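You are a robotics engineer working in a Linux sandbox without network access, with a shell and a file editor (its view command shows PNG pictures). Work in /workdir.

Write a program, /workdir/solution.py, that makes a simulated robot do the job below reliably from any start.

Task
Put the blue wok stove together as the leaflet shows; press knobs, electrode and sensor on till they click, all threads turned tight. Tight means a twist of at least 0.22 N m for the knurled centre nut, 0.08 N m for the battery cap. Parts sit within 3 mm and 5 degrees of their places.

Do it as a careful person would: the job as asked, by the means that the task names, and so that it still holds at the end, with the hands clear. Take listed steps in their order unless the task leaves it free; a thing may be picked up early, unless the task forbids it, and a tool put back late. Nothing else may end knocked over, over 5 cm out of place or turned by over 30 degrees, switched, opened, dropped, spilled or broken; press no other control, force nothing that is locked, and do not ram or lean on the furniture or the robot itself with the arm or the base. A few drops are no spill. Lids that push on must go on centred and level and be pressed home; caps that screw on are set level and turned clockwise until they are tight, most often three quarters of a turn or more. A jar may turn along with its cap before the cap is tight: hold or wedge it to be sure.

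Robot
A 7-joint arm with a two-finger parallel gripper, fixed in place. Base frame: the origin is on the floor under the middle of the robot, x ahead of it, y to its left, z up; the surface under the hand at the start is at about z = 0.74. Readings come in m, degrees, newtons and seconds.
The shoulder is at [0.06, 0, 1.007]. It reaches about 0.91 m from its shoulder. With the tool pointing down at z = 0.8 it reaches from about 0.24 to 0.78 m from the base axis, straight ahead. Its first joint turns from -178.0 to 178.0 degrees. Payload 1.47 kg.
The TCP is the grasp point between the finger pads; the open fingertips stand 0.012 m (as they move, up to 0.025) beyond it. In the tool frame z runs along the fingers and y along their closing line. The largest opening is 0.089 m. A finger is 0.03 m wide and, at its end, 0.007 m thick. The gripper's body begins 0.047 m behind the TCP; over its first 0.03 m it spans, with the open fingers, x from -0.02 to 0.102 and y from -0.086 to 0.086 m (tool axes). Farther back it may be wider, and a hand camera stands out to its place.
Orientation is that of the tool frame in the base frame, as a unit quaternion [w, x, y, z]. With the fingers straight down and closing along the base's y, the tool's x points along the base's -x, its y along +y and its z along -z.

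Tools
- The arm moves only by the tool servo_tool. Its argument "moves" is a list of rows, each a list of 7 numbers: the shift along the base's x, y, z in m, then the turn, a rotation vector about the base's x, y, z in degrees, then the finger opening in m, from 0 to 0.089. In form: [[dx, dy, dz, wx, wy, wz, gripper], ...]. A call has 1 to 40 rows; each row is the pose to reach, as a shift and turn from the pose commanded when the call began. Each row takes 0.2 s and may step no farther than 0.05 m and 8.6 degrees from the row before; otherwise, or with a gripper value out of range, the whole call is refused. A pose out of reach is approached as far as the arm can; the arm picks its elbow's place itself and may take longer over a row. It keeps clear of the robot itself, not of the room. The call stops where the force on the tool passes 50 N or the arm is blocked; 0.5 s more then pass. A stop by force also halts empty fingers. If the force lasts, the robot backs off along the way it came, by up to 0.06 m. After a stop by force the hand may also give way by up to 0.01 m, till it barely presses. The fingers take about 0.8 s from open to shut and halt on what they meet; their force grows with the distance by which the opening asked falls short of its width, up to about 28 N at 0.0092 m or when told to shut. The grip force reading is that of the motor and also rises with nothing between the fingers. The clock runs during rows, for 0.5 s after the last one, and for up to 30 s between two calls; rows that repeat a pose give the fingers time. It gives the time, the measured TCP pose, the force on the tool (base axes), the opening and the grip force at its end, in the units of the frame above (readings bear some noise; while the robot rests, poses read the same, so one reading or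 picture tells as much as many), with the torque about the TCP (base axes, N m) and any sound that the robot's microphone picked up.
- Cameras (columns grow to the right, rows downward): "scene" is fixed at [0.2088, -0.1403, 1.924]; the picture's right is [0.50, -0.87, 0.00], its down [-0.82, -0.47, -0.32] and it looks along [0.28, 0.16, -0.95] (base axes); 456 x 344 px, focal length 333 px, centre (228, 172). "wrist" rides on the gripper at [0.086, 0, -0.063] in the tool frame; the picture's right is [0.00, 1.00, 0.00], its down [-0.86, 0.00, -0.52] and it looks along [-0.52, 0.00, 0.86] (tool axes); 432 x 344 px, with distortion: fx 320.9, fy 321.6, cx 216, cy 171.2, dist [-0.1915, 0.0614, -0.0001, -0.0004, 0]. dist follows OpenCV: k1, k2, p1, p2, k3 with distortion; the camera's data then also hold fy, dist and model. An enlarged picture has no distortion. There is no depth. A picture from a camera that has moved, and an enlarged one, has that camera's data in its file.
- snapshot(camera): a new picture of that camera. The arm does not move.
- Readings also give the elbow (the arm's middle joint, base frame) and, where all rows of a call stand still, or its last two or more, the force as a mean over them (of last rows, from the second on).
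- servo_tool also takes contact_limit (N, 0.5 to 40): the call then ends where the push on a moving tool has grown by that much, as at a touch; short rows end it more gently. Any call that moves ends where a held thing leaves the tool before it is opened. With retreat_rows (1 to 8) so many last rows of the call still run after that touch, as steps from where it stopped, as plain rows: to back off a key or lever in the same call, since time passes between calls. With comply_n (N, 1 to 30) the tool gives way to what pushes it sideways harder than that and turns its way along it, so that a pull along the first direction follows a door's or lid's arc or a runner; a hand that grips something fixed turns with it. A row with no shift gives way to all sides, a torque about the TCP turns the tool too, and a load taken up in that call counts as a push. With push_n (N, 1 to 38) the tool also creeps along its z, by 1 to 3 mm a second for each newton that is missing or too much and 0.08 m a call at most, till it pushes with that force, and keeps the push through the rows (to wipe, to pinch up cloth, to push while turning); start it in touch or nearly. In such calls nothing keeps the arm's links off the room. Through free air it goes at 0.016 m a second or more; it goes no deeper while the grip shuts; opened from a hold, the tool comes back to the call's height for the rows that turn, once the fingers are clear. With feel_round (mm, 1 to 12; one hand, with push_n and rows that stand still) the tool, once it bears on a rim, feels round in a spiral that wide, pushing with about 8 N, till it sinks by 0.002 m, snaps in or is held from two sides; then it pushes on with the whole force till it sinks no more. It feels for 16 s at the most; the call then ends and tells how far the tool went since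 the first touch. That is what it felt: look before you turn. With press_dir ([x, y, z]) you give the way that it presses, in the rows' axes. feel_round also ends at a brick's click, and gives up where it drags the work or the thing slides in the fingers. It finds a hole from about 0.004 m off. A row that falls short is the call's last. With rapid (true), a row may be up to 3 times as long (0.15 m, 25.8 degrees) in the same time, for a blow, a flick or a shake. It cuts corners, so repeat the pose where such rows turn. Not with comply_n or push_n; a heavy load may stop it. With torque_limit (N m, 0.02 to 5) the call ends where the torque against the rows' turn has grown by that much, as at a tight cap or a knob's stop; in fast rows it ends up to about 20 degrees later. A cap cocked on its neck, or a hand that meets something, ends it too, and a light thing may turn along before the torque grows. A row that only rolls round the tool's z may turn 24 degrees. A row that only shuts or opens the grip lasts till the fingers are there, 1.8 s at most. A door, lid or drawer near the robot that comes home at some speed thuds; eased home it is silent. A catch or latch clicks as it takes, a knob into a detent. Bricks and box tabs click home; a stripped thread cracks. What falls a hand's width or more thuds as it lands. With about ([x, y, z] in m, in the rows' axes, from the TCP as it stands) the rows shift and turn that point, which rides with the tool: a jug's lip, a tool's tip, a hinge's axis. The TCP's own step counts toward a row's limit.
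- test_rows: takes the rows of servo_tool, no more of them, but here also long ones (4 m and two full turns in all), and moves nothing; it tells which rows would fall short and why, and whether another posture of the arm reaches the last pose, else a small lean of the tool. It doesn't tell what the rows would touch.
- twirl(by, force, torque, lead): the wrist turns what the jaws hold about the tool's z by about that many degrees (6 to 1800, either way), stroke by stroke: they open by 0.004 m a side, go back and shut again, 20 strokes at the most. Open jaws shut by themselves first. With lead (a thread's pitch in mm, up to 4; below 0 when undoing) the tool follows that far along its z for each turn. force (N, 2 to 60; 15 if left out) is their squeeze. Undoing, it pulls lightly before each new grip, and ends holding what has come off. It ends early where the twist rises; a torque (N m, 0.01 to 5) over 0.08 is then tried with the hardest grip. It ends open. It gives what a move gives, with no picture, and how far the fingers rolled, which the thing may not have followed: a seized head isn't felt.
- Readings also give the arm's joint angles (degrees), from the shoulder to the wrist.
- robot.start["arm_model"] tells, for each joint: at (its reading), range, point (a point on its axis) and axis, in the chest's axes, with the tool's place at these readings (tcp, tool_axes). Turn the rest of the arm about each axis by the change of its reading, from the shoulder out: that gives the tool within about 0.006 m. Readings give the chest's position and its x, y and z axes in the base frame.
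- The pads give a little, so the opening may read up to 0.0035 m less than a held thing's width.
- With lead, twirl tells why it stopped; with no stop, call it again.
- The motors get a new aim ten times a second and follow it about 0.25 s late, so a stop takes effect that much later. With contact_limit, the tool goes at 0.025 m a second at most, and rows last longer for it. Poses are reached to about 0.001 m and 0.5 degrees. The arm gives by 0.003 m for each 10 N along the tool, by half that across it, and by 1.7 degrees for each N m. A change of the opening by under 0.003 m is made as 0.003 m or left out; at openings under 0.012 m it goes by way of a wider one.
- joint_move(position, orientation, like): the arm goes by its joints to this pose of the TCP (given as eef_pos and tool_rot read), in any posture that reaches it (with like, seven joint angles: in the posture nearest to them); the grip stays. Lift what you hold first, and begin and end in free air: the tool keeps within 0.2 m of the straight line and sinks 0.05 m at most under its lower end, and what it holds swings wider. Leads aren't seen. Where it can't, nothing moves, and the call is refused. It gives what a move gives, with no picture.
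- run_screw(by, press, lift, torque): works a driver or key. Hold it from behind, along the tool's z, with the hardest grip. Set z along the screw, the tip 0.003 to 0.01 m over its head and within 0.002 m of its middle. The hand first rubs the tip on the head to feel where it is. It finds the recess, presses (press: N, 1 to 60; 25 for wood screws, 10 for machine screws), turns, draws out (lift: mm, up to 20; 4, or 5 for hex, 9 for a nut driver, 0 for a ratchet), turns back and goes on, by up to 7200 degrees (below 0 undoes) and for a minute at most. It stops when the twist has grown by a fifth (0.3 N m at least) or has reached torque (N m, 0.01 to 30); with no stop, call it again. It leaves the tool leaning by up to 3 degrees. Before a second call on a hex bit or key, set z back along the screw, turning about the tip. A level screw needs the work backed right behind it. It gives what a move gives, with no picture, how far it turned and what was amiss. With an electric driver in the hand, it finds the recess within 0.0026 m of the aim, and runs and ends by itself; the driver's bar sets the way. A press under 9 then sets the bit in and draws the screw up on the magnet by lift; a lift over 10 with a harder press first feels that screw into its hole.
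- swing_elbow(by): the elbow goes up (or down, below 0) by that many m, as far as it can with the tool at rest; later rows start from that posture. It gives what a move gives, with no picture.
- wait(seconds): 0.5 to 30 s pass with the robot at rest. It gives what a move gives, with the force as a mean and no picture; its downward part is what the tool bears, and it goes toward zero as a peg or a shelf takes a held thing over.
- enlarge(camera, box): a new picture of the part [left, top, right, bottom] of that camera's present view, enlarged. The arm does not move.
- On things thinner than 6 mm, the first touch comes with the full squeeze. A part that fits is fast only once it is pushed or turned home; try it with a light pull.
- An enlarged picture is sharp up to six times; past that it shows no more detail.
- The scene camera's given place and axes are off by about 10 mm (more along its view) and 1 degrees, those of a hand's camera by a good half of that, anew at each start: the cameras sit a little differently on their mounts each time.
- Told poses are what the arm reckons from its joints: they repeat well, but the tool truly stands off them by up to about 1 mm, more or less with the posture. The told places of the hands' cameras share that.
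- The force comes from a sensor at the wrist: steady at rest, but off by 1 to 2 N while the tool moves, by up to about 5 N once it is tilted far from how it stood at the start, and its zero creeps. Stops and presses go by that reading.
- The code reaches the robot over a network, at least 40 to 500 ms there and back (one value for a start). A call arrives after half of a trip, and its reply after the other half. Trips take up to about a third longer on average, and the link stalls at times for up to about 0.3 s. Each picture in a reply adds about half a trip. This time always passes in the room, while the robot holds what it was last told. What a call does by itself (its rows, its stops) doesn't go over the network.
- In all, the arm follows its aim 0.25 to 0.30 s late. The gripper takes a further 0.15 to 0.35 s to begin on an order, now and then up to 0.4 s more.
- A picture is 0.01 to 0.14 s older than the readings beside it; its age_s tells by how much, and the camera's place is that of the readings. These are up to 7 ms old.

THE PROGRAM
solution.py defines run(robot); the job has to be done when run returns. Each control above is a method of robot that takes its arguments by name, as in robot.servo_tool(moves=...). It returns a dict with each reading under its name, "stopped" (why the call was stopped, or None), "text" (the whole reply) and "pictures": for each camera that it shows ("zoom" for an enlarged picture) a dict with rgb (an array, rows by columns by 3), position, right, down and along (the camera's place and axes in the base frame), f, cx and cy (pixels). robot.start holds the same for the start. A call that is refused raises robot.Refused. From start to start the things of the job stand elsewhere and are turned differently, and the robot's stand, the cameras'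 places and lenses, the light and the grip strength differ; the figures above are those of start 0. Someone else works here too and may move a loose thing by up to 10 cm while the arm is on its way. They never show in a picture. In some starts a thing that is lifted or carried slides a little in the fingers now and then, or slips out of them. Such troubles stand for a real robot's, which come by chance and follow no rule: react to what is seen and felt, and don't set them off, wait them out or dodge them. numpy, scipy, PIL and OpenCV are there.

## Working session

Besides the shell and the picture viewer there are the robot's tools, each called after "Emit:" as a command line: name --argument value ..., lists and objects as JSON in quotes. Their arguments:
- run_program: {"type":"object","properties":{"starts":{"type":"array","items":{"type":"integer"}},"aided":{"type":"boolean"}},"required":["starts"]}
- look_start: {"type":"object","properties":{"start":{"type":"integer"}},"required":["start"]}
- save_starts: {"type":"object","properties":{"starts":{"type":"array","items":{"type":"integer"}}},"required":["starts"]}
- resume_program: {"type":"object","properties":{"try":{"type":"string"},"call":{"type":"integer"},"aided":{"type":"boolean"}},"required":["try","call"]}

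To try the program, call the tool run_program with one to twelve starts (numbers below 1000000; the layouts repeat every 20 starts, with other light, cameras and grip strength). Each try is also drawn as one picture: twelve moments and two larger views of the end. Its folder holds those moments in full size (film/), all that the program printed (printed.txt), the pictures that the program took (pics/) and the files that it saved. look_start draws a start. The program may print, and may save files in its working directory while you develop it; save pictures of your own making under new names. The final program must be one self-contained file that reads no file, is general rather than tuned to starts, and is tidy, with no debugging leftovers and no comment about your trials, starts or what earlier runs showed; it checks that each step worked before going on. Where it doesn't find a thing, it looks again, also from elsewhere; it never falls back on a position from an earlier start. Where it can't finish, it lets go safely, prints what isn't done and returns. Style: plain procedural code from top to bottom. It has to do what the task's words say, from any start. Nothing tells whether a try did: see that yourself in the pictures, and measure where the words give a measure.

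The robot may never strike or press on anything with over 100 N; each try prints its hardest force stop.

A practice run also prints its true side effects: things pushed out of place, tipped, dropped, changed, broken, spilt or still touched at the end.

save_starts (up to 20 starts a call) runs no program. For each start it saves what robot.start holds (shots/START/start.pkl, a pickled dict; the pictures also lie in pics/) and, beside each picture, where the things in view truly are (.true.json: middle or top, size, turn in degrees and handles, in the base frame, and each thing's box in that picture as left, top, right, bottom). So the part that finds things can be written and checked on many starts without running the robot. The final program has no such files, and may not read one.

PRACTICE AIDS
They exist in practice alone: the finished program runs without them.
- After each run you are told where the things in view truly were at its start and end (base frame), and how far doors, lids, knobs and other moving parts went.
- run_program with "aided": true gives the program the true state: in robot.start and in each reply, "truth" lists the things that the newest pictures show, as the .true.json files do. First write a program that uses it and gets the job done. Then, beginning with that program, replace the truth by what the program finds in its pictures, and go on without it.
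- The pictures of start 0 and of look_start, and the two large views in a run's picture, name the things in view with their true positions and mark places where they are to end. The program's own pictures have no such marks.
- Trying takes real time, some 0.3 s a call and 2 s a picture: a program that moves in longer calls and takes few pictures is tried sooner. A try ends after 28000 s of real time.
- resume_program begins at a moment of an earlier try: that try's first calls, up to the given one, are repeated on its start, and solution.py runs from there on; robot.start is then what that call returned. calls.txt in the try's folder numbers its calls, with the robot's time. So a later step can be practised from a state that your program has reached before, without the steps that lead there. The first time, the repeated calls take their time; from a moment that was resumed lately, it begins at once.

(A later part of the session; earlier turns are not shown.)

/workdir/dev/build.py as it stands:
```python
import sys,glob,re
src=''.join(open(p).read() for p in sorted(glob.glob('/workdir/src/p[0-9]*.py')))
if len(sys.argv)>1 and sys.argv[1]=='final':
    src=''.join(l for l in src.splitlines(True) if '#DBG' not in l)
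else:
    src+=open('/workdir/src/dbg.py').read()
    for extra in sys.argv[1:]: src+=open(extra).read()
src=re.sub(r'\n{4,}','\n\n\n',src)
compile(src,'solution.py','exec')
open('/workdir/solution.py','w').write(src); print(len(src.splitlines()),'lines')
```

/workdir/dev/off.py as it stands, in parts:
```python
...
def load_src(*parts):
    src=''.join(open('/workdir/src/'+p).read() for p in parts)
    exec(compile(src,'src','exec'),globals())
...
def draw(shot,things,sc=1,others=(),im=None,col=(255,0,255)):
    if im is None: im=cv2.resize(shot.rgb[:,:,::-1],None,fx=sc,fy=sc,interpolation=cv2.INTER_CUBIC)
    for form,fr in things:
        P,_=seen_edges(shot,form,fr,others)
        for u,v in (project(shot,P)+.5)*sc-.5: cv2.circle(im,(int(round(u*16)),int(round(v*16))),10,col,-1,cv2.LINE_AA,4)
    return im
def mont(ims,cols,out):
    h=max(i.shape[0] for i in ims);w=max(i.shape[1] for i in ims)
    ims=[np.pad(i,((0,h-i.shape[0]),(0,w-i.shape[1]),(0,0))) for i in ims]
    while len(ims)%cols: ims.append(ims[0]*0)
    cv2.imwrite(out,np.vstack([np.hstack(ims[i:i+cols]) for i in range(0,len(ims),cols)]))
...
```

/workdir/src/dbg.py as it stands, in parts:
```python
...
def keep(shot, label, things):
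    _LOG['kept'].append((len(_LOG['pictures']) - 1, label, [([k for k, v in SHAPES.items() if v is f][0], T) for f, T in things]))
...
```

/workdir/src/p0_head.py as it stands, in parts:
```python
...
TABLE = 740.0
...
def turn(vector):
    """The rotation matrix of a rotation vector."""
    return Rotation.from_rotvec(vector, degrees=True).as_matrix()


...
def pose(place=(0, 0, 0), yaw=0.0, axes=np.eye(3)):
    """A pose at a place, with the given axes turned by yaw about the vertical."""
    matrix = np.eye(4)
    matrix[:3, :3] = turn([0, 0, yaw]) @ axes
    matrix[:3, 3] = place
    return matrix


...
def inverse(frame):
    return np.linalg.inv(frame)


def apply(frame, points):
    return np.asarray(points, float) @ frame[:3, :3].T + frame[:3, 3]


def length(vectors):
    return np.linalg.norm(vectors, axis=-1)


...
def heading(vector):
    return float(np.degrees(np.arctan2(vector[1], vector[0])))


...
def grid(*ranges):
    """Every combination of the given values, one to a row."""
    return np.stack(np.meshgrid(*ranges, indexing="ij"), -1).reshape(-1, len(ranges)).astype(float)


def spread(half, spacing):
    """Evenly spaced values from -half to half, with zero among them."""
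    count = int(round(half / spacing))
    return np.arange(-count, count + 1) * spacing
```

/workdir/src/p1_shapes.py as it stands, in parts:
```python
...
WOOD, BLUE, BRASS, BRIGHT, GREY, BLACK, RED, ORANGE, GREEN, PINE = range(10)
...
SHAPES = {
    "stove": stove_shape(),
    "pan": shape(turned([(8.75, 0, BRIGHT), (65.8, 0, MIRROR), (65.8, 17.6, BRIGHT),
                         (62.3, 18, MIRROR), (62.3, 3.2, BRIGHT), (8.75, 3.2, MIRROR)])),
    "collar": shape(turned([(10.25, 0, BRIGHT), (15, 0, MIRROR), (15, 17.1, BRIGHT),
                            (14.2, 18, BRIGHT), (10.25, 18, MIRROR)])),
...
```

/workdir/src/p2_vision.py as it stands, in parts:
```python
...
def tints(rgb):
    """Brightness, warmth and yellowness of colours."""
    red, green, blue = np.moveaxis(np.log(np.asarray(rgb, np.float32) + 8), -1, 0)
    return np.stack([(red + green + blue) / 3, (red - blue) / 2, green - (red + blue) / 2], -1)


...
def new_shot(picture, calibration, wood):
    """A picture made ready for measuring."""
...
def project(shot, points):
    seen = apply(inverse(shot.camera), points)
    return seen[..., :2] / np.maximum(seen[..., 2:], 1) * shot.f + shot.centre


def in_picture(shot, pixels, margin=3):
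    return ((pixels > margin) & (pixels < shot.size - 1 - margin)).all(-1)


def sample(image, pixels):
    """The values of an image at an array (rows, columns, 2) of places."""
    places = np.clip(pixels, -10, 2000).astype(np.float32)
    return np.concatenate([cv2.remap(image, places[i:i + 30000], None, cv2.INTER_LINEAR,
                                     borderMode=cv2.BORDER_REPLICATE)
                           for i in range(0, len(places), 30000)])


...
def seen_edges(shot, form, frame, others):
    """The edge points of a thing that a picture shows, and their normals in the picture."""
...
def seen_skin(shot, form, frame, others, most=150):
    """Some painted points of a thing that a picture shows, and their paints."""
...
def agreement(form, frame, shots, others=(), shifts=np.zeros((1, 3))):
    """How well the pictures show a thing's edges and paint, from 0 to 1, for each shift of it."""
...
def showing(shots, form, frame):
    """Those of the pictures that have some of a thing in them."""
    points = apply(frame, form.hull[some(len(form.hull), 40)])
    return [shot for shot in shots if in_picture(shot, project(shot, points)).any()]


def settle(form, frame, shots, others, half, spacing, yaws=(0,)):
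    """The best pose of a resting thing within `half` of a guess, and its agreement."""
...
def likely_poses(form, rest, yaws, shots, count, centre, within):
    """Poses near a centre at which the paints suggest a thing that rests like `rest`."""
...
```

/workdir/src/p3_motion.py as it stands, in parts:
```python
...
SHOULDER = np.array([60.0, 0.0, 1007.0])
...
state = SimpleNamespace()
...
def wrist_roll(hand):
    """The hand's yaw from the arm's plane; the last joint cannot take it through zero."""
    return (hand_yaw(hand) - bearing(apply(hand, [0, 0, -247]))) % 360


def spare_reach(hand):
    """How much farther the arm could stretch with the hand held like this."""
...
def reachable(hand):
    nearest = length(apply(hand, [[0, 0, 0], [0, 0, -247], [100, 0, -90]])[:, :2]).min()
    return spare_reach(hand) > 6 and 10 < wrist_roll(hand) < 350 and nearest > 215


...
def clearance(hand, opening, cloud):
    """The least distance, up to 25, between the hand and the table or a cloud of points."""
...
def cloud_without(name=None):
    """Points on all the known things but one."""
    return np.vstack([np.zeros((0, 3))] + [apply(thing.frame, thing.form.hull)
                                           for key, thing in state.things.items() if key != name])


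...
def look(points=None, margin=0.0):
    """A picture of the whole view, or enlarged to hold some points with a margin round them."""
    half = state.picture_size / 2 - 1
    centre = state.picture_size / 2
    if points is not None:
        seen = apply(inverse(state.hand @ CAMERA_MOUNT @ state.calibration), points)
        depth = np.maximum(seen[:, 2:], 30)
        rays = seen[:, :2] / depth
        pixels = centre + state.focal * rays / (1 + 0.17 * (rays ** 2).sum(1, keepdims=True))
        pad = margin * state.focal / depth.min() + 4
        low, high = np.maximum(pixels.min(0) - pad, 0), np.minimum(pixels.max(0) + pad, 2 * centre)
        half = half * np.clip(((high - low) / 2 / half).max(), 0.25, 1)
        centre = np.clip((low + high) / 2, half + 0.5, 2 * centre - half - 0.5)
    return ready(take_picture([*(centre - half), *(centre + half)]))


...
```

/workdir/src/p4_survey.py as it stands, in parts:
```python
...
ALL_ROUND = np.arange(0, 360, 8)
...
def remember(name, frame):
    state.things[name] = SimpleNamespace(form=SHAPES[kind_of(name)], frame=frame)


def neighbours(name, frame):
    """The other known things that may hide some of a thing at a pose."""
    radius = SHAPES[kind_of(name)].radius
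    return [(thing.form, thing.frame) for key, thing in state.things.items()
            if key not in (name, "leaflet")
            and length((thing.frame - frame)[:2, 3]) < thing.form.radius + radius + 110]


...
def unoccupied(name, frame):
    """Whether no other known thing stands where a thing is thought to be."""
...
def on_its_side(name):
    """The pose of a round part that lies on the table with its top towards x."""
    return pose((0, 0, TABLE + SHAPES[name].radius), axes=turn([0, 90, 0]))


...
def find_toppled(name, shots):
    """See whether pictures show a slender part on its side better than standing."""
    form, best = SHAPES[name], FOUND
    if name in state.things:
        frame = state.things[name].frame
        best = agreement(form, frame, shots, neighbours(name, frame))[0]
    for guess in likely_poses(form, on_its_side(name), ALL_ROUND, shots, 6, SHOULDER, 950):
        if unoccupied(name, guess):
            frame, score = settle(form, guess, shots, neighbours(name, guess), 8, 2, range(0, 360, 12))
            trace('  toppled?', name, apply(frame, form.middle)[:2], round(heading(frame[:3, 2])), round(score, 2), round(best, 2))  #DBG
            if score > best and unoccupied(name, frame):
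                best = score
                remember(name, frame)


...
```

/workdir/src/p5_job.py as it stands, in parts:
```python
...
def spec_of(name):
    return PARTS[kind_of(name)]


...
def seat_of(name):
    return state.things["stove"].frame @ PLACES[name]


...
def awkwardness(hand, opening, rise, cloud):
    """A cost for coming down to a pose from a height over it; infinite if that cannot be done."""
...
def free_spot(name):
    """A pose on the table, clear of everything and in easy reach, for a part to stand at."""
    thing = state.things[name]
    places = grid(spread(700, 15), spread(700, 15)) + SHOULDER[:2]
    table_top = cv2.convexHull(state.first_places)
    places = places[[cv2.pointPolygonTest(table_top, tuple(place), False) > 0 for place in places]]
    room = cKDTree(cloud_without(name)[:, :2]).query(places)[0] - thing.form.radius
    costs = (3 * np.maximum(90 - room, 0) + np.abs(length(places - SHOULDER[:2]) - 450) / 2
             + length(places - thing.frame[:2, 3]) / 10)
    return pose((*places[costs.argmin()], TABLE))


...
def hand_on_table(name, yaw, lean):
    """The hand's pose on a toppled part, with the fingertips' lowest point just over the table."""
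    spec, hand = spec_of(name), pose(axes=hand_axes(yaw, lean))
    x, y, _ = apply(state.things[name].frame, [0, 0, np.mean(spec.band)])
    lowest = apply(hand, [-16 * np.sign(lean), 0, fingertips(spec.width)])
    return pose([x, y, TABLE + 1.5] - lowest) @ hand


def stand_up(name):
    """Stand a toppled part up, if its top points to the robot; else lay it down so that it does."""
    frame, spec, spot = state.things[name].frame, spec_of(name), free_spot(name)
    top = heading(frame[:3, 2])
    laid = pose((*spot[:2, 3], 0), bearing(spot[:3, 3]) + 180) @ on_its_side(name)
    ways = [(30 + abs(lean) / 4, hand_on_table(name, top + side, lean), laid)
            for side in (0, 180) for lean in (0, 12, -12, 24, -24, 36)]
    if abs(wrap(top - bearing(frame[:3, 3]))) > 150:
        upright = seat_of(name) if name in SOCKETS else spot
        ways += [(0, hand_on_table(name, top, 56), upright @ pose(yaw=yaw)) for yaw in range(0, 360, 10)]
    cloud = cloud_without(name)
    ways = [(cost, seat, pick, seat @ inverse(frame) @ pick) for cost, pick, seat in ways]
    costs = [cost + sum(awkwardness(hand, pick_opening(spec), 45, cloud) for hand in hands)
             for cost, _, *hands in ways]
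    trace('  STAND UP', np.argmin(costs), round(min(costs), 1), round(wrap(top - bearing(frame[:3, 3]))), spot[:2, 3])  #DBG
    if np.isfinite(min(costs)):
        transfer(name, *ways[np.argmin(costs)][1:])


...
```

```bash
cd /workdir && for s in 40 44 49 51; do echo "### $s"; sed -n '/== electrode/,$p' runs/023_start$s/trace.txt | grep -v 'travel at' | cut -c1-170 | head -48; done
```

```text
### 40
== electrode 34.0
  plan electrode [0.0, 0.0, 0.0, 179.0, 179.0, 11.1, 25.0] 4.1
  hover [ 0.19 -0.18 -0.  ] 0.61 TRUE [-0.2  -0.67  0.  ] tilt 0 z [8, 64]
  down [-0.   -0.5  -0.24  0.07 -0.14 -0.  ] [0.2 0.1 0.4]
  shut 12.8 [-0.2 -0.1  0.4]
  held [ 0.25 -0.09] free [-0.42 -0.03  0.25  0.1  -0.86  0.  ] 0.17
  LOST electrode [ 505.41 -233.76  770.49] [(array([ 502., -215.,    7.]), 'tilt', 90)]
  found electrode [ 453.99 -318.34   94.36] 0.17
  toppled? electrode [ 502.46 -213.94] 104 0.38 0.35
  toppled? electrode [311.56  43.72] 92 0.14 0.38
  STAND UP 5 45.3 132 [ 495. -195.]
  hover [ 0.    0.31 -0.  ] 0.38 TRUE [-0.67 -0.95  0.5 ] tilt 90 z [-2, 15]
  down [-0.14 -0.23 -0.25 -0.15 -0.2   0.02] [0.3 0.9 0.1]
  shut 12.8 [0.4 0.8 0.2]
  held [ 0.   -0.03] free [-1.46 -0.42  2.33 -0.37 -0.91  0.64] 0.23
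   NOT ARRIVED [ 1.01 -2.68 -0.62  0.02  0.59 -0.19] [-67.8, 12.6, 37.9, 138.5, -153.9, 5.4, 144.1]
  slide [-0.15 -0.1   0.45  0.29 -0.67 -0.3 ] 0.15 0.14 TRUE [-0.65 -0.08  0.67] tilt 91 z [27, 45]
  STAND UP 1 36.3 -180 [ 495. -195.]
  hover [ 0.   -0.02 -0.  ] 0.44 TRUE [ 0.07 -0.93 -0.5 ] tilt 90 z [-2, 15]
  down [ 0.25  0.72 -0.17  0.33 -0.21  0.08] [-0.3  0.2  0.4]
  shut 12.8 [-0.2  0.2  0.4]
  held [0.   0.74] free [-1.94 -0.06  0.5   0.01  1.13 -0.02] 0.23
  slide [-0.4   0.05  0.4   0.01 -0.22  0.02] 0.22 0.22 TRUE [-0.51 -0.18  0.15] tilt 91 z [25, 43]
  STAND UP 1 36.3 -180 [ 495. -195.]
  hover [ 0.    0.51 -0.  ] 0.43 TRUE [ 0.38 -0.51 -0.5 ] tilt 90 z [-2, 15]
  down [ 0.2  -0.39 -0.48  0.01 -0.13 -0.09] [0.  0.1 0.3]
  shut 12.8 [0.1 0.1 0.3]
  held [ 0.   -0.17] free [-1.78 -0.04  0.36  0.03  1.13 -0.12] 0.23
  slide [-0.4  -0.01  0.44  0.   -0.27  0.06] 0.23 0.23 TRUE [-0.45 -0.21  0.09] tilt 90 z [25, 43]
  STAND UP 1 36.3 -180 [ 495. -195.]
  hover [ 0.    0.46 -0.  ] 0.43 TRUE [ 0.67 -0.75 -0.5 ] tilt 90 z [-2, 15]
  down [ 0.42  0.1   0.1   0.03  0.34 -0.32] [0.2 0.4 0.5]
  shut 12.8 [0.3 0.4 0.3]
  held [ 0.   -0.25] free [-0.9   0.06  0.58  0.02  0.98 -0.11] 0.25
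  slide [-0.42  0.02  0.38  0.02 -0.18 -0.13] 0.22 0.23 TRUE [-0.14 -1.31  0.17] tilt 90 z [26, 44]
  STAND UP 1 36.3 -180 [ 495. -195.]
  hover [ 0.   -0.17 -0.  ] 0.44 TRUE [-0.05 -1.05 -0.5 ] tilt 90 z [-2, 15]
  down [ 0.1  -0.42  0.34  0.17  0.06 -0.06] [0.1 0.  0.3]
  shut 12.8 [0.1 0.3 0.6]
  held [ 0.  -0.2] free [-0.81  0.07  0.52  0.01  0.93 -0.1 ] 0.24
  slide [-0.51 -0.03  0.46 -0.   -0.2  -0.08] 0.22 0.23 TRUE [ 0.09 -0.87  0.38] tilt 91 z [26, 44]
  STAND UP 1 36.3 -180 [ 495. -195.]
  hover [ 0.    0.42 -0.  ] 0.43 TRUE [-0.04 -0.96 -0.5 ] tilt 90 z [-2, 15]
  down [-0.21 -0.22 -0.55  0.02 -0.02  0.03] [-0.3  0.2 -0.2]
  shut 12.8 [-0.1  0.4  0. ]
  held [ 0.   -0.35] free [-1.05 -0.    0.87 -0.01  0.74  0.06] 0.24
  slide [-0.46  0.03  0.5  -0.01 -0.28 -0.12] 0.24 0.24 TRUE [ 0.69 -1.2   0.01] tilt 90 z [26, 44]
FAILED electrode
### 44
== electrode 46.2
  plan electrode [0.0, 0.0, 0.0, 178.0, 151.0, 11.1, 21.9] 4.3
  hover [0.16 0.12 0.  ] 0.66 TRUE [ 0.41 -0.6   0.  ] tilt 0 z [8, 64]
  down [ 0.48 -0.36  0.31  0.    0.    0.05] [ 0.  -0.1 -0.2]
  shut 12.8 [-0.1 -0.2  0.2]
  held [ 0.83 -0.05] free [ 0.35  0.01 -0.27 -0.36 -0.78 -0.  ] 0.15
  LOST electrode [ 173.76 -460.84  770.17] [(array([ 156., -464.,    7.]), 'tilt', 90)]
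  found electrode [ 108.61 -348.62   57.07] 0.17
  toppled? electrode [ 155.53 -464.36] -171 0.39 0.35
  toppled? electrode [ 261.65 -106.87] 44 0.17 0.39
  STAND UP 0 33.8 -96 [ 135. -465.]
  hover [ 0.   -0.66  0.  ] 0.46 TRUE [ 1.12 -0.06  0.5 ] tilt 90 z [-3, 16]
  down [ 0.21 -0.6   0.57 -0.09 -0.35  0.24] [ 0.  -0.6 -0.2]
  shut 12.8 [ 0.1 -0.4 -0.4]
  held [-0.   -0.41] free [-0.58 -0.04  0.81  0.    0.87  0.1 ] 0.19
  slide [ 0.12  0.   -0.19  0.01 -0.1   0.11] 0.25 0.25 TRUE [ 1.3  -0.2  -0.42] tilt 90 z [26, 45]
  STAND UP 0 33.1 -180 [ 135. -465.]
  hover [0.   0.13 0.  ] 0.51 TRUE [ 0.76 -0.81 -0.5 ] tilt 90 z [-3, 16]
  down [-0.14 -0.65  0.18 -0.06 -0.25 -0.05] [-0.1 -0.7 -0.2]
  shut 12.8 [ 0.1 -0.6 -0.2]
  held [ 0.   -0.48] free [-0.58 -0.13  0.76  0.02  0.97  0.32] 0.26
  slide [ 0.17  0.21 -0.17 -0.03  0.02 -0.44] 0.26 0.26 TRUE [ 1.23 -0.77 -0.3 ] tilt 90 z [26, 45]
  STAND UP 0 33.1 -180 [ 135. -465.]
  hover [ 0.   -0.82 -0.  ] 0.5 TRUE [ 0.43 -0.93 -0.5 ] tilt 90 z [-3, 16]
  down [ 0.61  0.23  0.19 -0.09  0.07 -0.27] [-0.1 -0.4 -0.1]
  shut 12.8 [ 0.1 -0.6  0. ]
  held [0.   0.24] free [-0.41 -0.09  0.47  0.01  1.1   0.29] 0.27
  slide [ 0.16  0.25 -0.16 -0.03 -0.14 -0.54] 0.3 0.28 TRUE [ 0.98 -1.   -0.32] tilt 90 z [25, 44]
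  STAND UP 0 33.1 -180 [ 135. -465.]
  hover [0.   0.22 0.  ] 0.5 TRUE [ 0.52 -0.64 -0.5 ] tilt 90 z [-3, 16]
  down [-0.43  0.19 -0.67 -0.07 -0.09 -0.24] [ 0.3 -0.4 -0.5]
  shut 12.8 [ 0.  -0.3 -0.5]
  held [0.  0.3] free [-0.37 -0.09  0.39  0.01  1.11  0.21] 0.26
  slide [ 0.01  0.06  0.   -0.02 -0.09 -0.  ] 0.26 0.27 TRUE [ 0.86 -0.42  0.4 ] tilt 90 z [25, 43]
  STAND UP 0 33.1 -180 [ 135. -465.]
  hover [ 0.   -0.27 -0.  ] 0.47 TRUE [ 0.96 -0.81 -0.5 ] tilt 90 z [-3, 16]
  down [-0.3  -0.5   0.38 -0.07 -0.09 -0.03] [ 0.1 -0.5 -0.7]
  shut 12.8 [ 0.1 -0.3 -0.3]
  held [ 0.   -0.43] free [-0.42 -0.17  0.41  0.02  0.92  0.4 ] 0.26
  slide [ 0.07  0.18 -0.08 -0.03 -0.03 -0.43] 0.32 0.29 TRUE [ 1.41 -0.86 -0.51] tilt 90 z [26, 45]
  STAND UP 0 33.1 -180 [ 135. -465.]
  hover [ 0.  -0.2 -0. ] 0.48 TRUE [ 1.2 -0.3 -0.5] tilt 90 z [-3, 16]
  down [-0.38  0.11 -0.04 -0.07 -0.09  0.07] [-0.3 -0.6 -0.5]
  shut 12.8 [-0.3 -0.4 -0.3]
  held [0.   0.45] free [-0.28 -0.19  0.23  0.01  0.95  0.42] 0.23
  slide [ 0.11  0.13 -0.08 -0.02 -0.   -0.32] 0.29 0.28 TRUE [ 1.39 -0.42 -0.03] tilt 90 z [25, 44]
FAILED electrode
== sensor 280.3
### 49
== electrode 39.5
  plan electrode [0.0, 0.0, 0.0, 176.0, 179.0, 11.1, 25.0] 4.1
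  hover [ 0.55 -0.21 -0.  ] 0.48 TRUE [ 0.09 -1.11  0.  ] tilt 0 z [8, 64]
  down [ 0.42  0.54  0.41  0.05 -0.25  0.2 ] [-0.2 -0.2 -0.3]
  shut 12.7 [-0.2 -0.1 -0.3]
  held [0.33 0.24] free [-0.18 -0.    0.12 -0.   -0.68 -0.  ] 0.16
  LOST electrode [ 503.06 -281.72  770.32] [(array([ 493., -278.,    7.]), 'tilt', 90)]
  found electrode [ 554.58 -313.11   92.57] 0.18
  toppled? electrode [ 492.63 -276.96] 161 0.34 0.35
  toppled? electrode [ 943.79 -102.97] 0 0.18 0.35
  toppled? electrode [311.03 -28.49] 91 0.11 0.35
  toppled? electrode [ 692.59 -531.97] 180 0.1 0.35
  found electrode [ 554.61 -313.26   92.57] 0.2
  toppled? electrode [ 492.73 -277.08] 161 0.31 0.35
  toppled? electrode [310.58 -47.45] 91 0.13 0.35
  toppled? electrode [310.66 -76.91] -91 0.14 0.35
  toppled? electrode [ 614.37 -532.39] -172 0.07 0.35
  found electrode [ 554.42 -313.25   92.57] 0.14
  toppled? electrode [ 492.65 -276.96] 160 0.32 0.35
  toppled? electrode [312. 366.] 88 0.0 0.35
  found electrode [ 553.64 -366.33   92.57] 0.0
  found electrode [ 553.64 -366.33   92.57] 0.0
  toppled? electrode [561.86 694.48] -3 0.18 0.35
  found electrode [ 554.35 -313.29   92.57] 0.14
  toppled? electrode [ 492.83 -277.65] -17 0.33 0.35
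  toppled? electrode [ 642.78 -533.43] -3 0.18 0.35
  toppled? electrode [ 110.51 -794.25] -20 0.21 0.35
  toppled? electrode [ 298.17 -236.38] -4 0.23 0.35
  toppled? electrode [ 297.04 -267.63] -12 0.16 0.35
  toppled? electrode [ 482.01 -533.28] -180 0.08 0.35
  found electrode [ 554.47 -313.24   92.57] 0.17
  toppled? electrode [ 492.94 -277.47] 160 0.34 0.35
  found electrode [ 550.38 -265.26   92.57] 0.13
  toppled? electrode [ 492.39 -276.62] -22 0.31 0.35
  found electrode [ 553.64 -366.33   92.57] 0.0
  toppled? electrode [401.87 699.4 ] 75 0.02 0.35
  found electrode [ 553.64 -366.33   92.57] 0.0
  toppled? electrode [270.74 620.61] -56 0.15 0.35
  toppled? electrode [487.8  694.87] 0 0.2 0.35
STOP electrode
END 162.1 cpu 75
### 51
== electrode 89.7
  plan electrode [0.0, 0.0, 0.0, 178.0, 182.0, 11.1, 25.0] 4.1
  hover [-1.53 -0.5   0.  ] 0.59 TRUE [-0.37  1.72  0.  ] tilt 0 z [8, 64]
  down [-0.08 -0.59  0.34  0.01 -0.16  0.01] [-0.3 -0.4 -0.1]
  shut 12.8 [-0.3 -0.4  0. ]
  held [ 0.38 -0.6 ] free [-0.57 -0.07  0.43  0.17 -0.84  0.  ] 0.19
  LOST electrode [ 165.24 -447.29  769.8 ] [(array([ 176., -436.,    7.]), 'tilt', 90)]
  found electrode [ 104.13 -434.32   62.71] 0.2
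  toppled? electrode [ 177.51 -436.56] 41 0.37 0.35
  STAND UP 1 36.9 119 [ 195. -420.]
  hover [-0.    0.18 -0.  ] 0.43 TRUE [-1.24  1.27  0.5 ] tilt 90 z [-2, 15]
  down [-0.78 -0.31 -0.32 -0.16  0.06  0.21] [-0.4 -0.9  0.1]
  shut 12.8 [-0.3 -0.6  0.2]
  held [-0.   -0.36] free [-0.97 -0.14  0.84  0.04  0.75 -0.05] 0.27
  slide [-1.73 -0.22  1.73  0.02 -0.86  0.16] 0.26 0.26 TRUE [-0.44 -1.22  2.15] tilt 90 z [26, 44]
  STAND UP 34 27.3 -180 [ 195. -420.]
  hover [ 0.    0.83 -0.  ] 0.36 TRUE [-1.85  1.73 -0.5 ] tilt 90 z [-2, 15]
  down [ 0.17  0.22  0.16  0.12 -0.39  0.12] [ 0.1 -0.2  0.2]
  shut 12.8 [ 0.2 -0.2  0.4]
  held [ 0.   -0.18] free [-2.41 -0.11  1.08  0.24  1.42 -0.12] 0.19
  slide [-0.88  0.39  0.68  0.37  0.38 -0.38] 0.18 0.18 TRUE [1.1  1.02 0.45] tilt 2 z [96, 152]
  lowered [0 0 0] [-0.78  0.14] 0.6 [-1.4 -1.2  0.9]
  plan electrode [0.0, 0.0, 0.0, 182.0, 182.0, 11.9, 10.8] 4.6
  hover [ 0.18 -0.27  0.  ] 0.57 TRUE [-0.79  0.43  0.7 ] tilt 0 z [53, 109]
  down [-0.16 -0.09  0.62  0.    0.    0.16] [ 0.  -1.1 -0.1]
  shut 12.8 [ 0.  -0.9  0.1]
  held [ 0.29 -0.13] free [ 0.49  0.08 -0.37 -0.31  0.24 -0.  ] 0.19
  stove [0.17 0.13 0.04] 0.73 2.37
  slide [-0.29 -0.23 -0.07  0.54 -1.06 -0.01] 0.19 0.19 TRUE [ 0.06 -0.17  0.64] tilt 0 z [88, 144]
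  lowered [0 0 0] [-0.4   0.23] 7.4 [-2.3  1.1  1.3]
  slide [ 0.09 -0.   -0.13  0.01 -0.26 -0.01] 0.16 0.14 TRUE [-0.4  -0.07  0.94] tilt 1 z [70, 126]
  lowered [0 0 0] [-0.18 -0.25] 7.9 [-1.  -1.   0.4]
  slide [ 0.07 -0.01 -0.12 -0.   -0.34 -0.  ] 0.16 0.14 TRUE [-0.01  0.36  0.31] tilt 1 z [70, 127]
  lowered [1.3 0.  0. ] [0.72 0.09] 9.3 [-0.8 -0.7  0.2]
  slide [ 0.16  0.   -0.19 -0.04 -0.39  0.  ] 0.17 0.2 TRUE [-0.51 -0.1   0.83] tilt 1 z [71, 127]
  lowered [-1.3  0.   0. ] [0.32 0.2 ] -1.0 [-0.5 -0.7  0.4]
   HEARD ['heard: snap']
  pushed 25 97.4 [ 0.  -1.7  0.7]
== sensor 276.8
  plan sensor [0.0, 0.0, 0.0, 182.0, 182.0, 11.1, 25.0] 4.1
  hover [-0.72 -0.42  0.  ] 0.64 TRUE [-0.47  0.88  0.  ] tilt 0 z [8, 64]
  down [ 0.31  0.01  0.13 -0.16 -0.01 -0.15] [-0.2 -1.3 -0.4]
  shut 12.8 [-0.6 -1.5  0. ]
  held [-0.21 -0.17] free [-0.25 -0.04  0.12  0.35 -1.13  0.  ] 0.43
  LOST sensor [ 226.18 -444.5   770.22] [(array([ 208., -431.,    7.]), 'tilt', 90)]
  found sensor [  86.6  -477.19   62.71] 0.1
  toppled? sensor [ 206.27 -434.11] 134 0.08 0.35
  toppled? sensor [ 242.85 -440.09] -170 0.03 0.35
```

```bash
cd /workdir && cat dev/off.py | head -40; for s in 40 44 51; do echo "### $s"; sed -n '/== sensor/,$p' runs/023_start$s/trace.txt | grep -v 'travel at' | cut -c1-150 | head -14; done; python3 - <<'EOF'
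import pickle
for s in (40,44,51):
    L=pickle.load(open(f'/workdir/runs/023_start{s}/log.pkl','rb'))
    print(s,[(k[0],k[1]) for k in L['kept'] if 'sensor' in k[1]][:4], len(L['pictures']))
EOF
```

```text
"""offline harness"""
import pickle,glob,sys,time,os
def load_src(*parts):
    src=''.join(open('/workdir/src/'+p).read() for p in parts)
    exec(compile(src,'src','exec'),globals())
load_src(*[os.path.basename(p) for p in sorted(glob.glob('/workdir/src/p[0-3]*.py'))])
np.set_printoptions(precision=2,suppress=True,linewidth=170)
if 'paint_odds' not in globals():
    def paint_odds(soft): return None
NAMES={'wok stove body':'stove','drip pan':'pan','air collar':'collar','burner body':'burner','large flame ring':'large ring','small flame ring':'small ring','burner cap':'burner cap','wind shield':'shield','igniter battery':'battery','pan support':'support','knurled centre nut':'nut','spark electrode':'electrode','flame sensor':'sensor','battery cap':'battery cap','valve knob':'knob'}
def true_pose(t):
    k=NAMES[t['name']]; c=np.array(t['centre'])*1000; z=t['foot_top_z'][0]*1000
    if k=='stove': return pose((*(c+26*towards(t['yaw']+90))[:2],z),t['yaw']+90)
    if k=='support': return pose((*(c+16.6*towards(t['yaw']))[:2],z),t['yaw'])
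    return pose((*c[:2],z),0)
def survey_log(s):
    L=pickle.load(open(glob.glob('/workdir/runs/01[01]_start%d/log.pkl'%s)[0],'rb'))
    T={}
    for l in L:
        for t in l['truth'] or []: T[(t['name'],tuple(t['centre']))]=t
    return L,[(NAMES[t['name']],true_pose(t)) for t in T.values() if t['name'] in NAMES]
def log_shot(l,cal=np.eye(4),wood=np.array([4.77,.26,0.])):
    l['pic']['opening']=l['width']*1000; s=new_shot(l['pic'],cal,wood); s.rgb=l['pic']['rgb']; return s
def draw(shot,things,sc=1,others=(),im=None,col=(255,0,255)):
    if im is None: im=cv2.resize(shot.rgb[:,:,::-1],None,fx=sc,fy=sc,interpolation=cv2.INTER_CUBIC)
    for form,fr in things:
        P,_=seen_edges(shot,form,fr,others)
        for u,v in (project(shot,P)+.5)*sc-.5: cv2.circle(im,(int(round(u*16)),int(round(v*16))),10,col,-1,cv2.LINE_AA,4)
    return im
def mont(ims,cols,out):
    h=max(i.shape[0] for i in ims);w=max(i.shape[1] for i in ims)
    ims=[np.pad(i,((0,h-i.shape[0]),(0,w-i.shape[1]),(0,0))) for i in ims]
    while len(ims)%cols: ims.append(ims[0]*0)
    cv2.imwrite(out,np.vstack([np.hstack(ims[i:i+cols]) for i in range(0,len(ims),cols)]))
def vec(T): return np.r_[T[:3,3],Rotation.from_matrix(T[:3,:3]).as_rotvec(degrees=True)]
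### 40
== sensor 235.7
  plan sensor [0.0, 0.0, 0.0, 178.0, 179.0, 11.1, 25.0] 4.1
  hover [-0.19 -0.13 -0.  ] 0.68 TRUE [ 0.06 -0.54  0.  ] tilt 0 z [8, 64]
  down [-0.09  0.17  0.89  0.08  0.21 -0.04] [0.3 0.  0.1]
  shut 12.8 [0.4 0.  0.1]
  held [ 0.57 -0.59] free [-0.58 -0.04  0.39  0.01 -0.64 -0.  ] 0.52
  LOST sensor [ 532.89 -184.24  769.93] [(array([ 548., -217.,    6.]), 'tilt', 90)]
  found electrode [ 457.99 -369.9    94.36] 0.04
  found sensor [ 457.99 -369.9    94.36] 0.04
  toppled? sensor [ 548.95 -217.4 ] 2 0.1 0.35
  toppled? sensor [ 556.45 -185.5 ] -79 0.06 0.35
  toppled? sensor [ 514.85 -207.81] -36 0.04 0.35
  found electrode [ 454.93 -368.65   94.36] 0.14
  found sensor [ 454.93 -368.65   94.36] 0.14
### 44
== sensor 280.3
  plan sensor [0.0, 0.0, 0.0, 179.0, 151.0, 11.1, 21.9] 4.3
  hover [0.21 0.34 0.  ] 0.68 TRUE [ 0.46 -0.55  0.  ] tilt 0 z [8, 64]
  down [-0.28 -0.43  0.65  0.15  0.17 -0.15] [ 0.  -0.5 -0.4]
  shut 12.8 [-0.1 -0.3 -0.2]
  held [ 0.16 -0.07] free [-0.04  0.01 -0.04 -0.04 -0.94  0.  ] 0.44
  LOST sensor [  95.57 -465.07  771.05] [(array([ 105., -503.,    7.]), 'tilt', 90)]
  found electrode [  81.88 -392.68   57.07] 0.13
  found sensor [  81.88 -392.68   57.07] 0.13
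  toppled? sensor [  99.22 -494.49] 139 0.06 0.35
  toppled? sensor [ 125.02 -523.69] 32 0.02 0.35
  toppled? sensor [  89.18 -474.79] -88 0.03 0.35
  toppled? sensor [ 128.27 -489.63] -135 0.04 0.35
  found electrode [  80.46 -395.43   57.07] 0.11
### 51
== sensor 276.8
  plan sensor [0.0, 0.0, 0.0, 182.0, 182.0, 11.1, 25.0] 4.1
  hover [-0.72 -0.42  0.  ] 0.64 TRUE [-0.47  0.88  0.  ] tilt 0 z [8, 64]
  down [ 0.31  0.01  0.13 -0.16 -0.01 -0.15] [-0.2 -1.3 -0.4]
  shut 12.8 [-0.6 -1.5  0. ]
  held [-0.21 -0.17] free [-0.25 -0.04  0.12  0.35 -1.13  0.  ] 0.43
  LOST sensor [ 226.18 -444.5   770.22] [(array([ 208., -431.,    7.]), 'tilt', 90)]
  found sensor [  86.6  -477.19   62.71] 0.1
  toppled? sensor [ 206.27 -434.11] 134 0.08 0.35
  toppled? sensor [ 242.85 -440.09] -170 0.03 0.35
  toppled? sensor [ 180.44 -405.34] 167 0.0 0.35
  found sensor [  81.22 -481.24   62.71] 0.17
  toppled? sensor [ 205.08 -434.38] 154 0.12 0.35
  toppled? sensor [ 202.28 -406.32] -136 0.05 0.35
40 [(62, 'sensor hover'), (63, 'sensor held')] 104
44 [(62, 'sensor hover'), (63, 'sensor held')] 104
51 [(76, 'sensor hover'), (77, 'sensor held')] 118
```

```bash
cd /workdir && python3 - <<'EOF'
exec(open('/workdir/dev/off.py').read())
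ims=[]
for s,i0,P in ((40,64,(548,-217)),(44,64,(105,-503)),(51,78,(208,-431))):
    L=pickle.load(open(f'/workdir/runs/023_start{s}/log.pkl','rb'))
    for i in range(i0,i0+4):
        p=L['pictures'][i]; z=new_shot(p,p['cal'],p['wood'])
        px=project(z,np.array([[*P,747.]]))[0]
        if in_picture(z,px,20):
            u,v=px.astype(int); c=lambda im: cv2.resize(np.pad(im,((60,60),(60,60),(0,0)))[v:v+120,u:u+120],None,fx=3,fy=3,interpolation=cv2.INTER_NEAREST)
            ims+= [c(p['rgb'][:,:,::-1]), c(np.dstack([z.paints[ORANGE]]*3))]
            print(s, p['rgb'][v,u], tints(z.soft[v,u])-p['wood']); break
mont(ims,2,'tmp/a.png')
EOF
```

```text
40 [255 218 177] [ 0.54 -0.03  0.03]
44 [192 104  51] [-0.06  0.33  0.02]
51 [223 136  80] [0.28 0.28 0.01]
```

View /workdir/tmp/a.png

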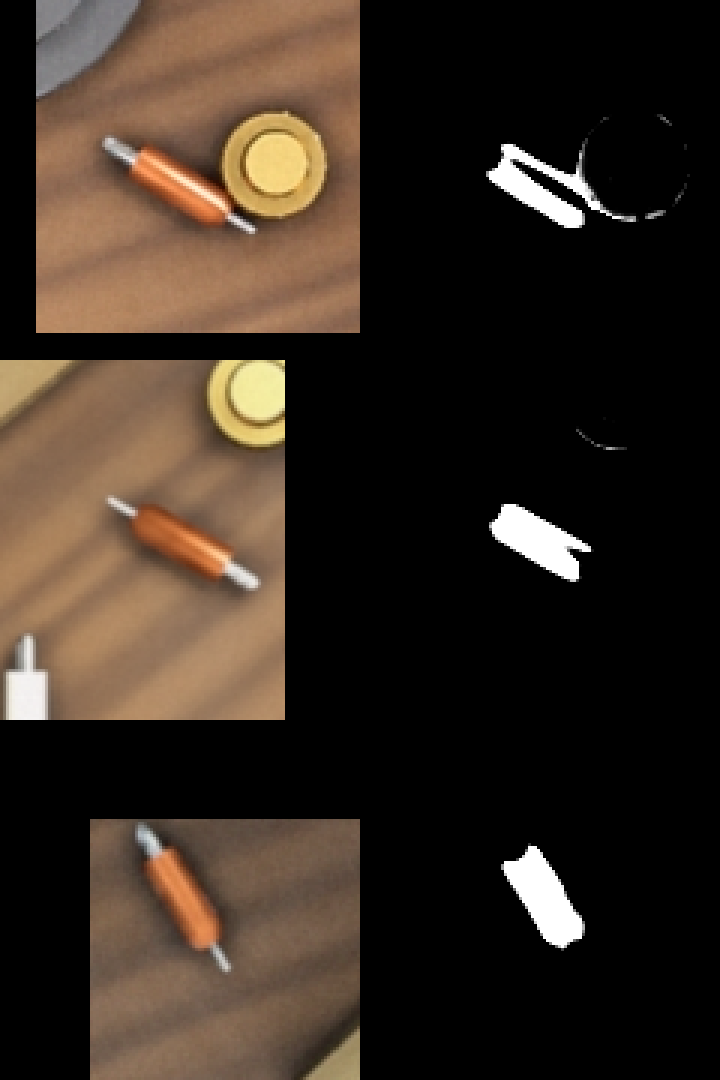

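```bash
cd /workdir && python3 - <<'EOF'
exec(open('/workdir/dev/off.py').read())
ims=[]
form=SHAPES['sensor']
for s,i0,P in ((40,64,(548,-217)),(44,64,(105,-503)),(51,78,(208,-431))):
    L=pickle.load(open(f'/workdir/runs/023_start{s}/log.pkl','rb'))
    shots=[]
    for i in range(i0,i0+4):
        p=L['pictures'][i]; z=new_shot(p,p['cal'],p['wood']); z.rgb=p['rgb']; shots.append(z)
    rest=pose((0,0,TABLE+form.radius),axes=turn([0,90,0])); rest=pose((*-apply(rest,form.middle)[:2],0))@rest
    g=pose((*P,0))@rest
    sh=showing(shots,form,g)
    sc=[(round(float(agreement(form,pose((*P,0),y)@rest,sh,(),grid(spread(4,1),spread(4,1),[0])).max()),2),y) for y in range(0,360,6)]
    print(s,len(sh),sorted(sc)[::-1][:5])
    fr,score=settle(form,g,shots,(),8,2,range(0,360,12)); print(score,heading(fr[:3,2]))
    print([np.round(apply(q,form.middle)) for q in likely_poses(form,rest,np.arange(0,360,8),shots,6,SHOULDER,950)])
    for z in sh[:2]:
        u,v=(project(z,np.array([[*P,747.]]))[0]*4).astype(int)
        ims.append(np.pad(draw(z,[(form,fr)],4),((160,160),(160,160),(0,0)))[v:v+320,u:u+320])
mont(ims,3,'tmp/a.png')
EOF
```

```text
40 3 [(0.12, 354), (0.12, 246), (0.12, 0), (0.1, 348), (0.1, 252)]
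0.10914650141657699 0.3711445473722091
[array([ 546., -214.,  746.]), array([558., -34., 746.]), array([ 530., -242.,  746.]), array([ 394., -348.,  746.]), array([ 562., -186.,  746.]), array([ 514., -212.,  746.])]
44 2 [(0.09, 354), (0.09, 342), (0.09, 312), (0.09, 12), (0.09, 6)]
0.08865122445107901 121.10815736865123
[array([ 106., -502.,  746.]), array([ 392., -358.,  746.]), array([ 134., -518.,  747.]), array([  84., -478.,  746.]), array([ 346., -704.,  746.]), array([ 134., -484.,  746.])]
51 4 [(0.11, 120), (0.1, 300), (0.1, 294), (0.1, 288), (0.1, 138)]
0.10278819664067192 125.04771879770894
[array([ 208., -432.,  746.]), array([ 414., -388.,  747.]), array([ 132., -736.,  746.]), array([ 236., -448.,  747.]), array([ 186., -408.,  746.]), array([ 100., -740.,  746.])]
```

View /workdir/tmp/a.png

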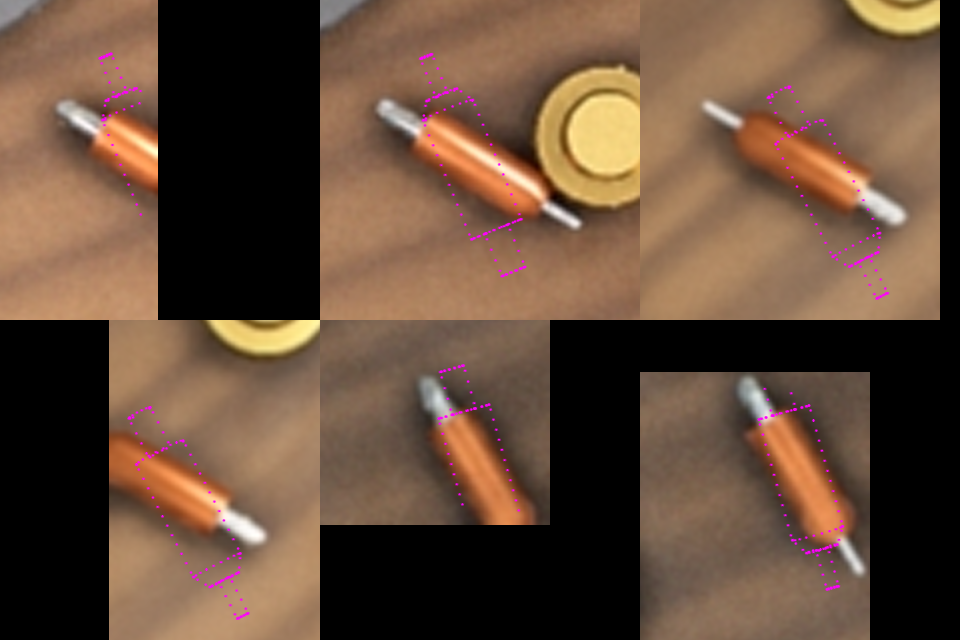

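```bash
cd /workdir && python3 - <<'EOF'
exec(open('/workdir/dev/off.py').read())
ims=[]
form=SHAPES['sensor']
for s,i0,P in ((44,64,(105,-503)),):
    L=pickle.load(open(f'/workdir/runs/023_start{s}/log.pkl','rb'))
    shots=[]
    for i in range(i0,i0+4):
        p=L['pictures'][i]; z=new_shot(p,p['cal'],p['wood']); z.rgb=p['rgb']; shots.append(z)
    rest=pose((0,0,TABLE+form.radius),axes=turn([0,90,0])); rest=pose((*-apply(rest,form.middle)[:2],0))@rest
    g=pose((*P,0),-26)@rest
    z=showing(shots,form,g)[0]
    pts,paints=seen_skin(z,form,g,()); print(len(pts),paints)
    px=np.round(project(z,pts)).astype(int); print(z.paints[paints,px[:,1],px[:,0]])
    pts,n=seen_edges(z,form,g,()); pixels=project(z,pts)[None]; nx,ny=n.T
    print(np.round((sample(z.grain, pixels) * np.c_[nx * nx - ny * ny, 2 * nx * ny]).sum(-1),1))
    u,v=(project(z,np.array([[*P,747.]]))[0]*6).astype(int)
    ims.append(np.pad(draw(z,[(form,g)],6),((240,240),(240,240),(0,0)))[v:v+480,u:u+480])
    print(agreement(form,g,[z]))
mont(ims,1,'tmp/a.png')
EOF
```

```text
23 [7 7 7 7 7 7 7 7 7 7 7 7 7 7 7 7 7 7 7 7 7 7 7]
[ 64 255   0 255 255 255 222 255 255 255 255 255 255 255 255 208 255 255 255 255  89 255 255]
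[[-0.1 -0.5 -0.6 -0.6 -0.6 -0.4  0.   0.2 -0.3 -0.5 -0.6 -0.4 -0.1  0.2 -0.7 -0.7 -0.7 -0.7 -0.6 -0.4 -0.6 -0.7 -0.4 -0.6 -0.3 -0.3 -0.2 -0.4 -0.3 -0.5 -0.7 -0.6 -0.5
  -0.7 -0.5 -0.4 -0.4 -0.2 -0.4 -0.6 -0.7 -0.5 -0.1 -0.3 -0.3 -0.1  0.3  0.2 -0.2 -0.4 -0.4  0.4 -0.7 -0.4 -0.3 -0.2 -0.5 -0.6 -0.3 -0.2 -0.5 -0.5 -0.4 -0.1 -0.2 -0.3
  -0.  -0.6 -0.4 -0.2 -0.1 -0.2 -0.4  0.1 -0.2 -0.5 -0.6 -0.1 -0.2 -0.   0.1  0.1  0.3 -0.3 -0.1 -0.   0.8  1.   0.9  0.8  0.4  0.7  0.7  0.8  0.7  0.7  0.8  0.8  0.8
   0.8  0.7  0.6  0.7  0.5  0.7  0.9  0.9  0.8  0.8  1.   1.   0.9  0.6  0.8  0.9  0.9  0.9  0.8  0.8  0.8  0.8  0.8  0.8  0.7  0.7  0.2  0.6  0.9  0.9  0.5]]
[0.04]
```

View /workdir/tmp/a.png

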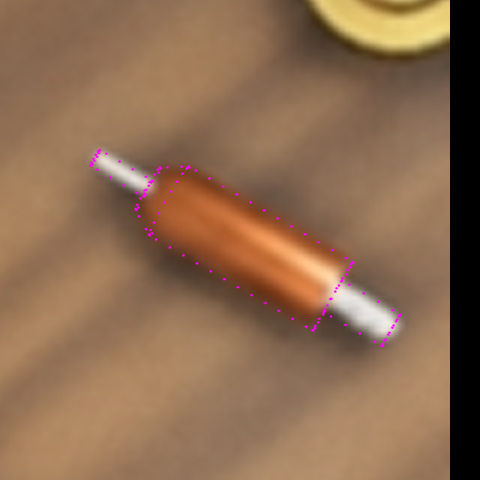

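```bash
cd /workdir && python3 - <<'EOF'
exec(open('/workdir/dev/off.py').read())
load_src('p4_survey.py','p5_job.py')
def trace(*a): print(*a)
for s in (40,44):
    L=pickle.load(open(f'/workdir/runs/023_start{s}/log.pkl','rb'))
    i=[k[0] for k in L['kept'] if k[1]=='electrode hover'][3]
    state.things={}
    for k,T in L['pictures'][i]['things'].items(): remember(k,T)
    name='electrode'; frame=state.things[name].frame; spec=spec_of(name); top=heading(frame[:3,2]); cloud=cloud_without(name)
    for lean in (50,56):
        pick=hand_on_table(name,top,lean)
        print(s,lean,'pick',reachable(pick),round(spare_reach(pick)),round(wrist_roll(pick)),clearance(pick,27,cloud),awkwardness(pick,27,45,cloud), length(apply(pick, [[0, 0, 0], [0, 0, -247], [100, 0, -90]])[:, :2]))
        for yaw in range(0,360,30):
            put=seat_of(name)@pose(yaw=yaw)@inverse(frame)@pick
            print('   ',yaw,reachable(put),round(spare_reach(put)),round(wrist_roll(put)),round(clearance(put,27,cloud),1),end=';')
        print()
EOF
```

```text
40 50 pick True 408 180 1.665222896151549 12.010404160440896 [491.28 302.45 486.62]
    0 True 371 341 11.3;    30 True 367 27 7.3;    60 True 310 67 10.3;    90 True 218 98 8.5;    120 True 125 125 10.3;    150 True 52 148 7.3;    180 True 14 171 11.3;    210 True 18 193 11.3;    240 True 63 216 11.3;    270 True 141 240 11.3;    300 True 236 267 11.3;    330 True 324 300 11.3;
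40 56 pick True 402 180 0.4801659452896416 inf [488.37 284.05 469.71]
    0 True 356 342 13.2;    30 True 352 26 10.3;    60 True 301 64 13.2;    90 True 220 96 13.2;    120 True 137 123 13.2;    150 True 72 147 10.3;    180 True 38 171 13.2;    210 True 42 194 13.2;    240 True 82 217 13.2;    270 True 152 242 13.2;    300 True 236 270 13.2;    330 True 313 302 13.2;
44 50 pick True 413 180 0.0 inf [443.74 257.46 439.12]
    0 True 397 343 11.3;    30 True 390 30 7.3;    60 True 330 70 10.3;    90 True 237 101 8.5;    120 True 144 127 10.3;    150 True 74 150 7.3;    180 True 38 172 11.3;    210 True 44 194 11.3;    240 True 90 216 11.3;    270 True 168 240 11.3;    300 True 264 267 11.3;    330 True 351 300 11.3;
44 56 pick True 406 180 0.0 inf [440.86 239.53 422.34]
    0 True 382 344 13.2;    30 True 375 28 10.3;    60 True 322 67 13.2;    90 True 240 98 13.2;    120 True 158 125 13.2;    150 True 94 149 10.3;    180 True 62 172 13.2;    210 True 68 194 13.2;    240 True 109 218 13.2;    270 True 179 242 13.2;    300 True 263 270 13.2;    330 True 340 303 13.2;
```

```bash
cd /workdir && cat > dev/ed.py <<'EOF'
p0,p1,p2,p3,p4,p5=['/workdir/src/'+n for n in ('p0_head.py','p1_shapes.py','p2_vision.py','p3_motion.py','p4_survey.py','p5_job.py')]
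def sub(path, old, new):
    s=open(path).read()
    assert s.count(old)==1, (path, old, s.count(old))
    open(path,'w').write(s.replace(old,new))
EOF
python3 - <<'EOF'
exec(open('/workdir/dev/ed.py').read())
sub(p4,'''    for guess in likely_poses(form, on_its_side(name), ALL_ROUND, shots, 6, SHOULDER, 950):
        if unoccupied(name, guess):
            frame, score = settle(form, guess, shots, neighbours(name, guess), 8, 2, range(0, 360, 12))
''','''    for guess in likely_poses(form, on_its_side(name), ALL_ROUND, shots, 4, SHOULDER, 850):
        if unoccupied(name, guess):
            shot = look(apply(guess, form.hull), 10)
            frame, score = settle(form, guess, [shot], neighbours(name, guess), 10, 1, range(0, 360, 5))
            keep(shot, name + ' toppled', [(form, frame)])  #DBG
''')
sub(p3,'''np.clip(((high - low) / 2 / half).max(), 0.25, 1)''','''np.clip(((high - low) / 2 / half).max(), 0.17, 1)''')
sub(p5,'''        ways += [(0, hand_on_table(name, top, 56), upright @ pose(yaw=yaw)) for yaw in range(0, 360, 10)]
''','''        ways += [(0, hand_on_table(name, top, lean), upright @ pose(yaw=yaw))
                 for lean in (45, 51, 57) for yaw in range(0, 360, 10)]
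''')
sub(p5,'''    room = cKDTree(cloud_without(name)[:, :2]).query(places)[0] - thing.form.radius
''','''    tree, inwards = cKDTree(cloud_without(name)[:, :2]), 0.85 * places + 0.15 * SHOULDER[:2]
    room = np.minimum(tree.query(places)[0] - thing.form.radius, tree.query(inwards)[0] + 20)
''')
sub(p5,'''    ways = [(30 + abs(lean) / 4, hand''','''    ways = [(50 + abs(lean) / 4, hand''')
EOF
python3 dev/build.py tmp/exp4.py
```

```text
1993 lines
```

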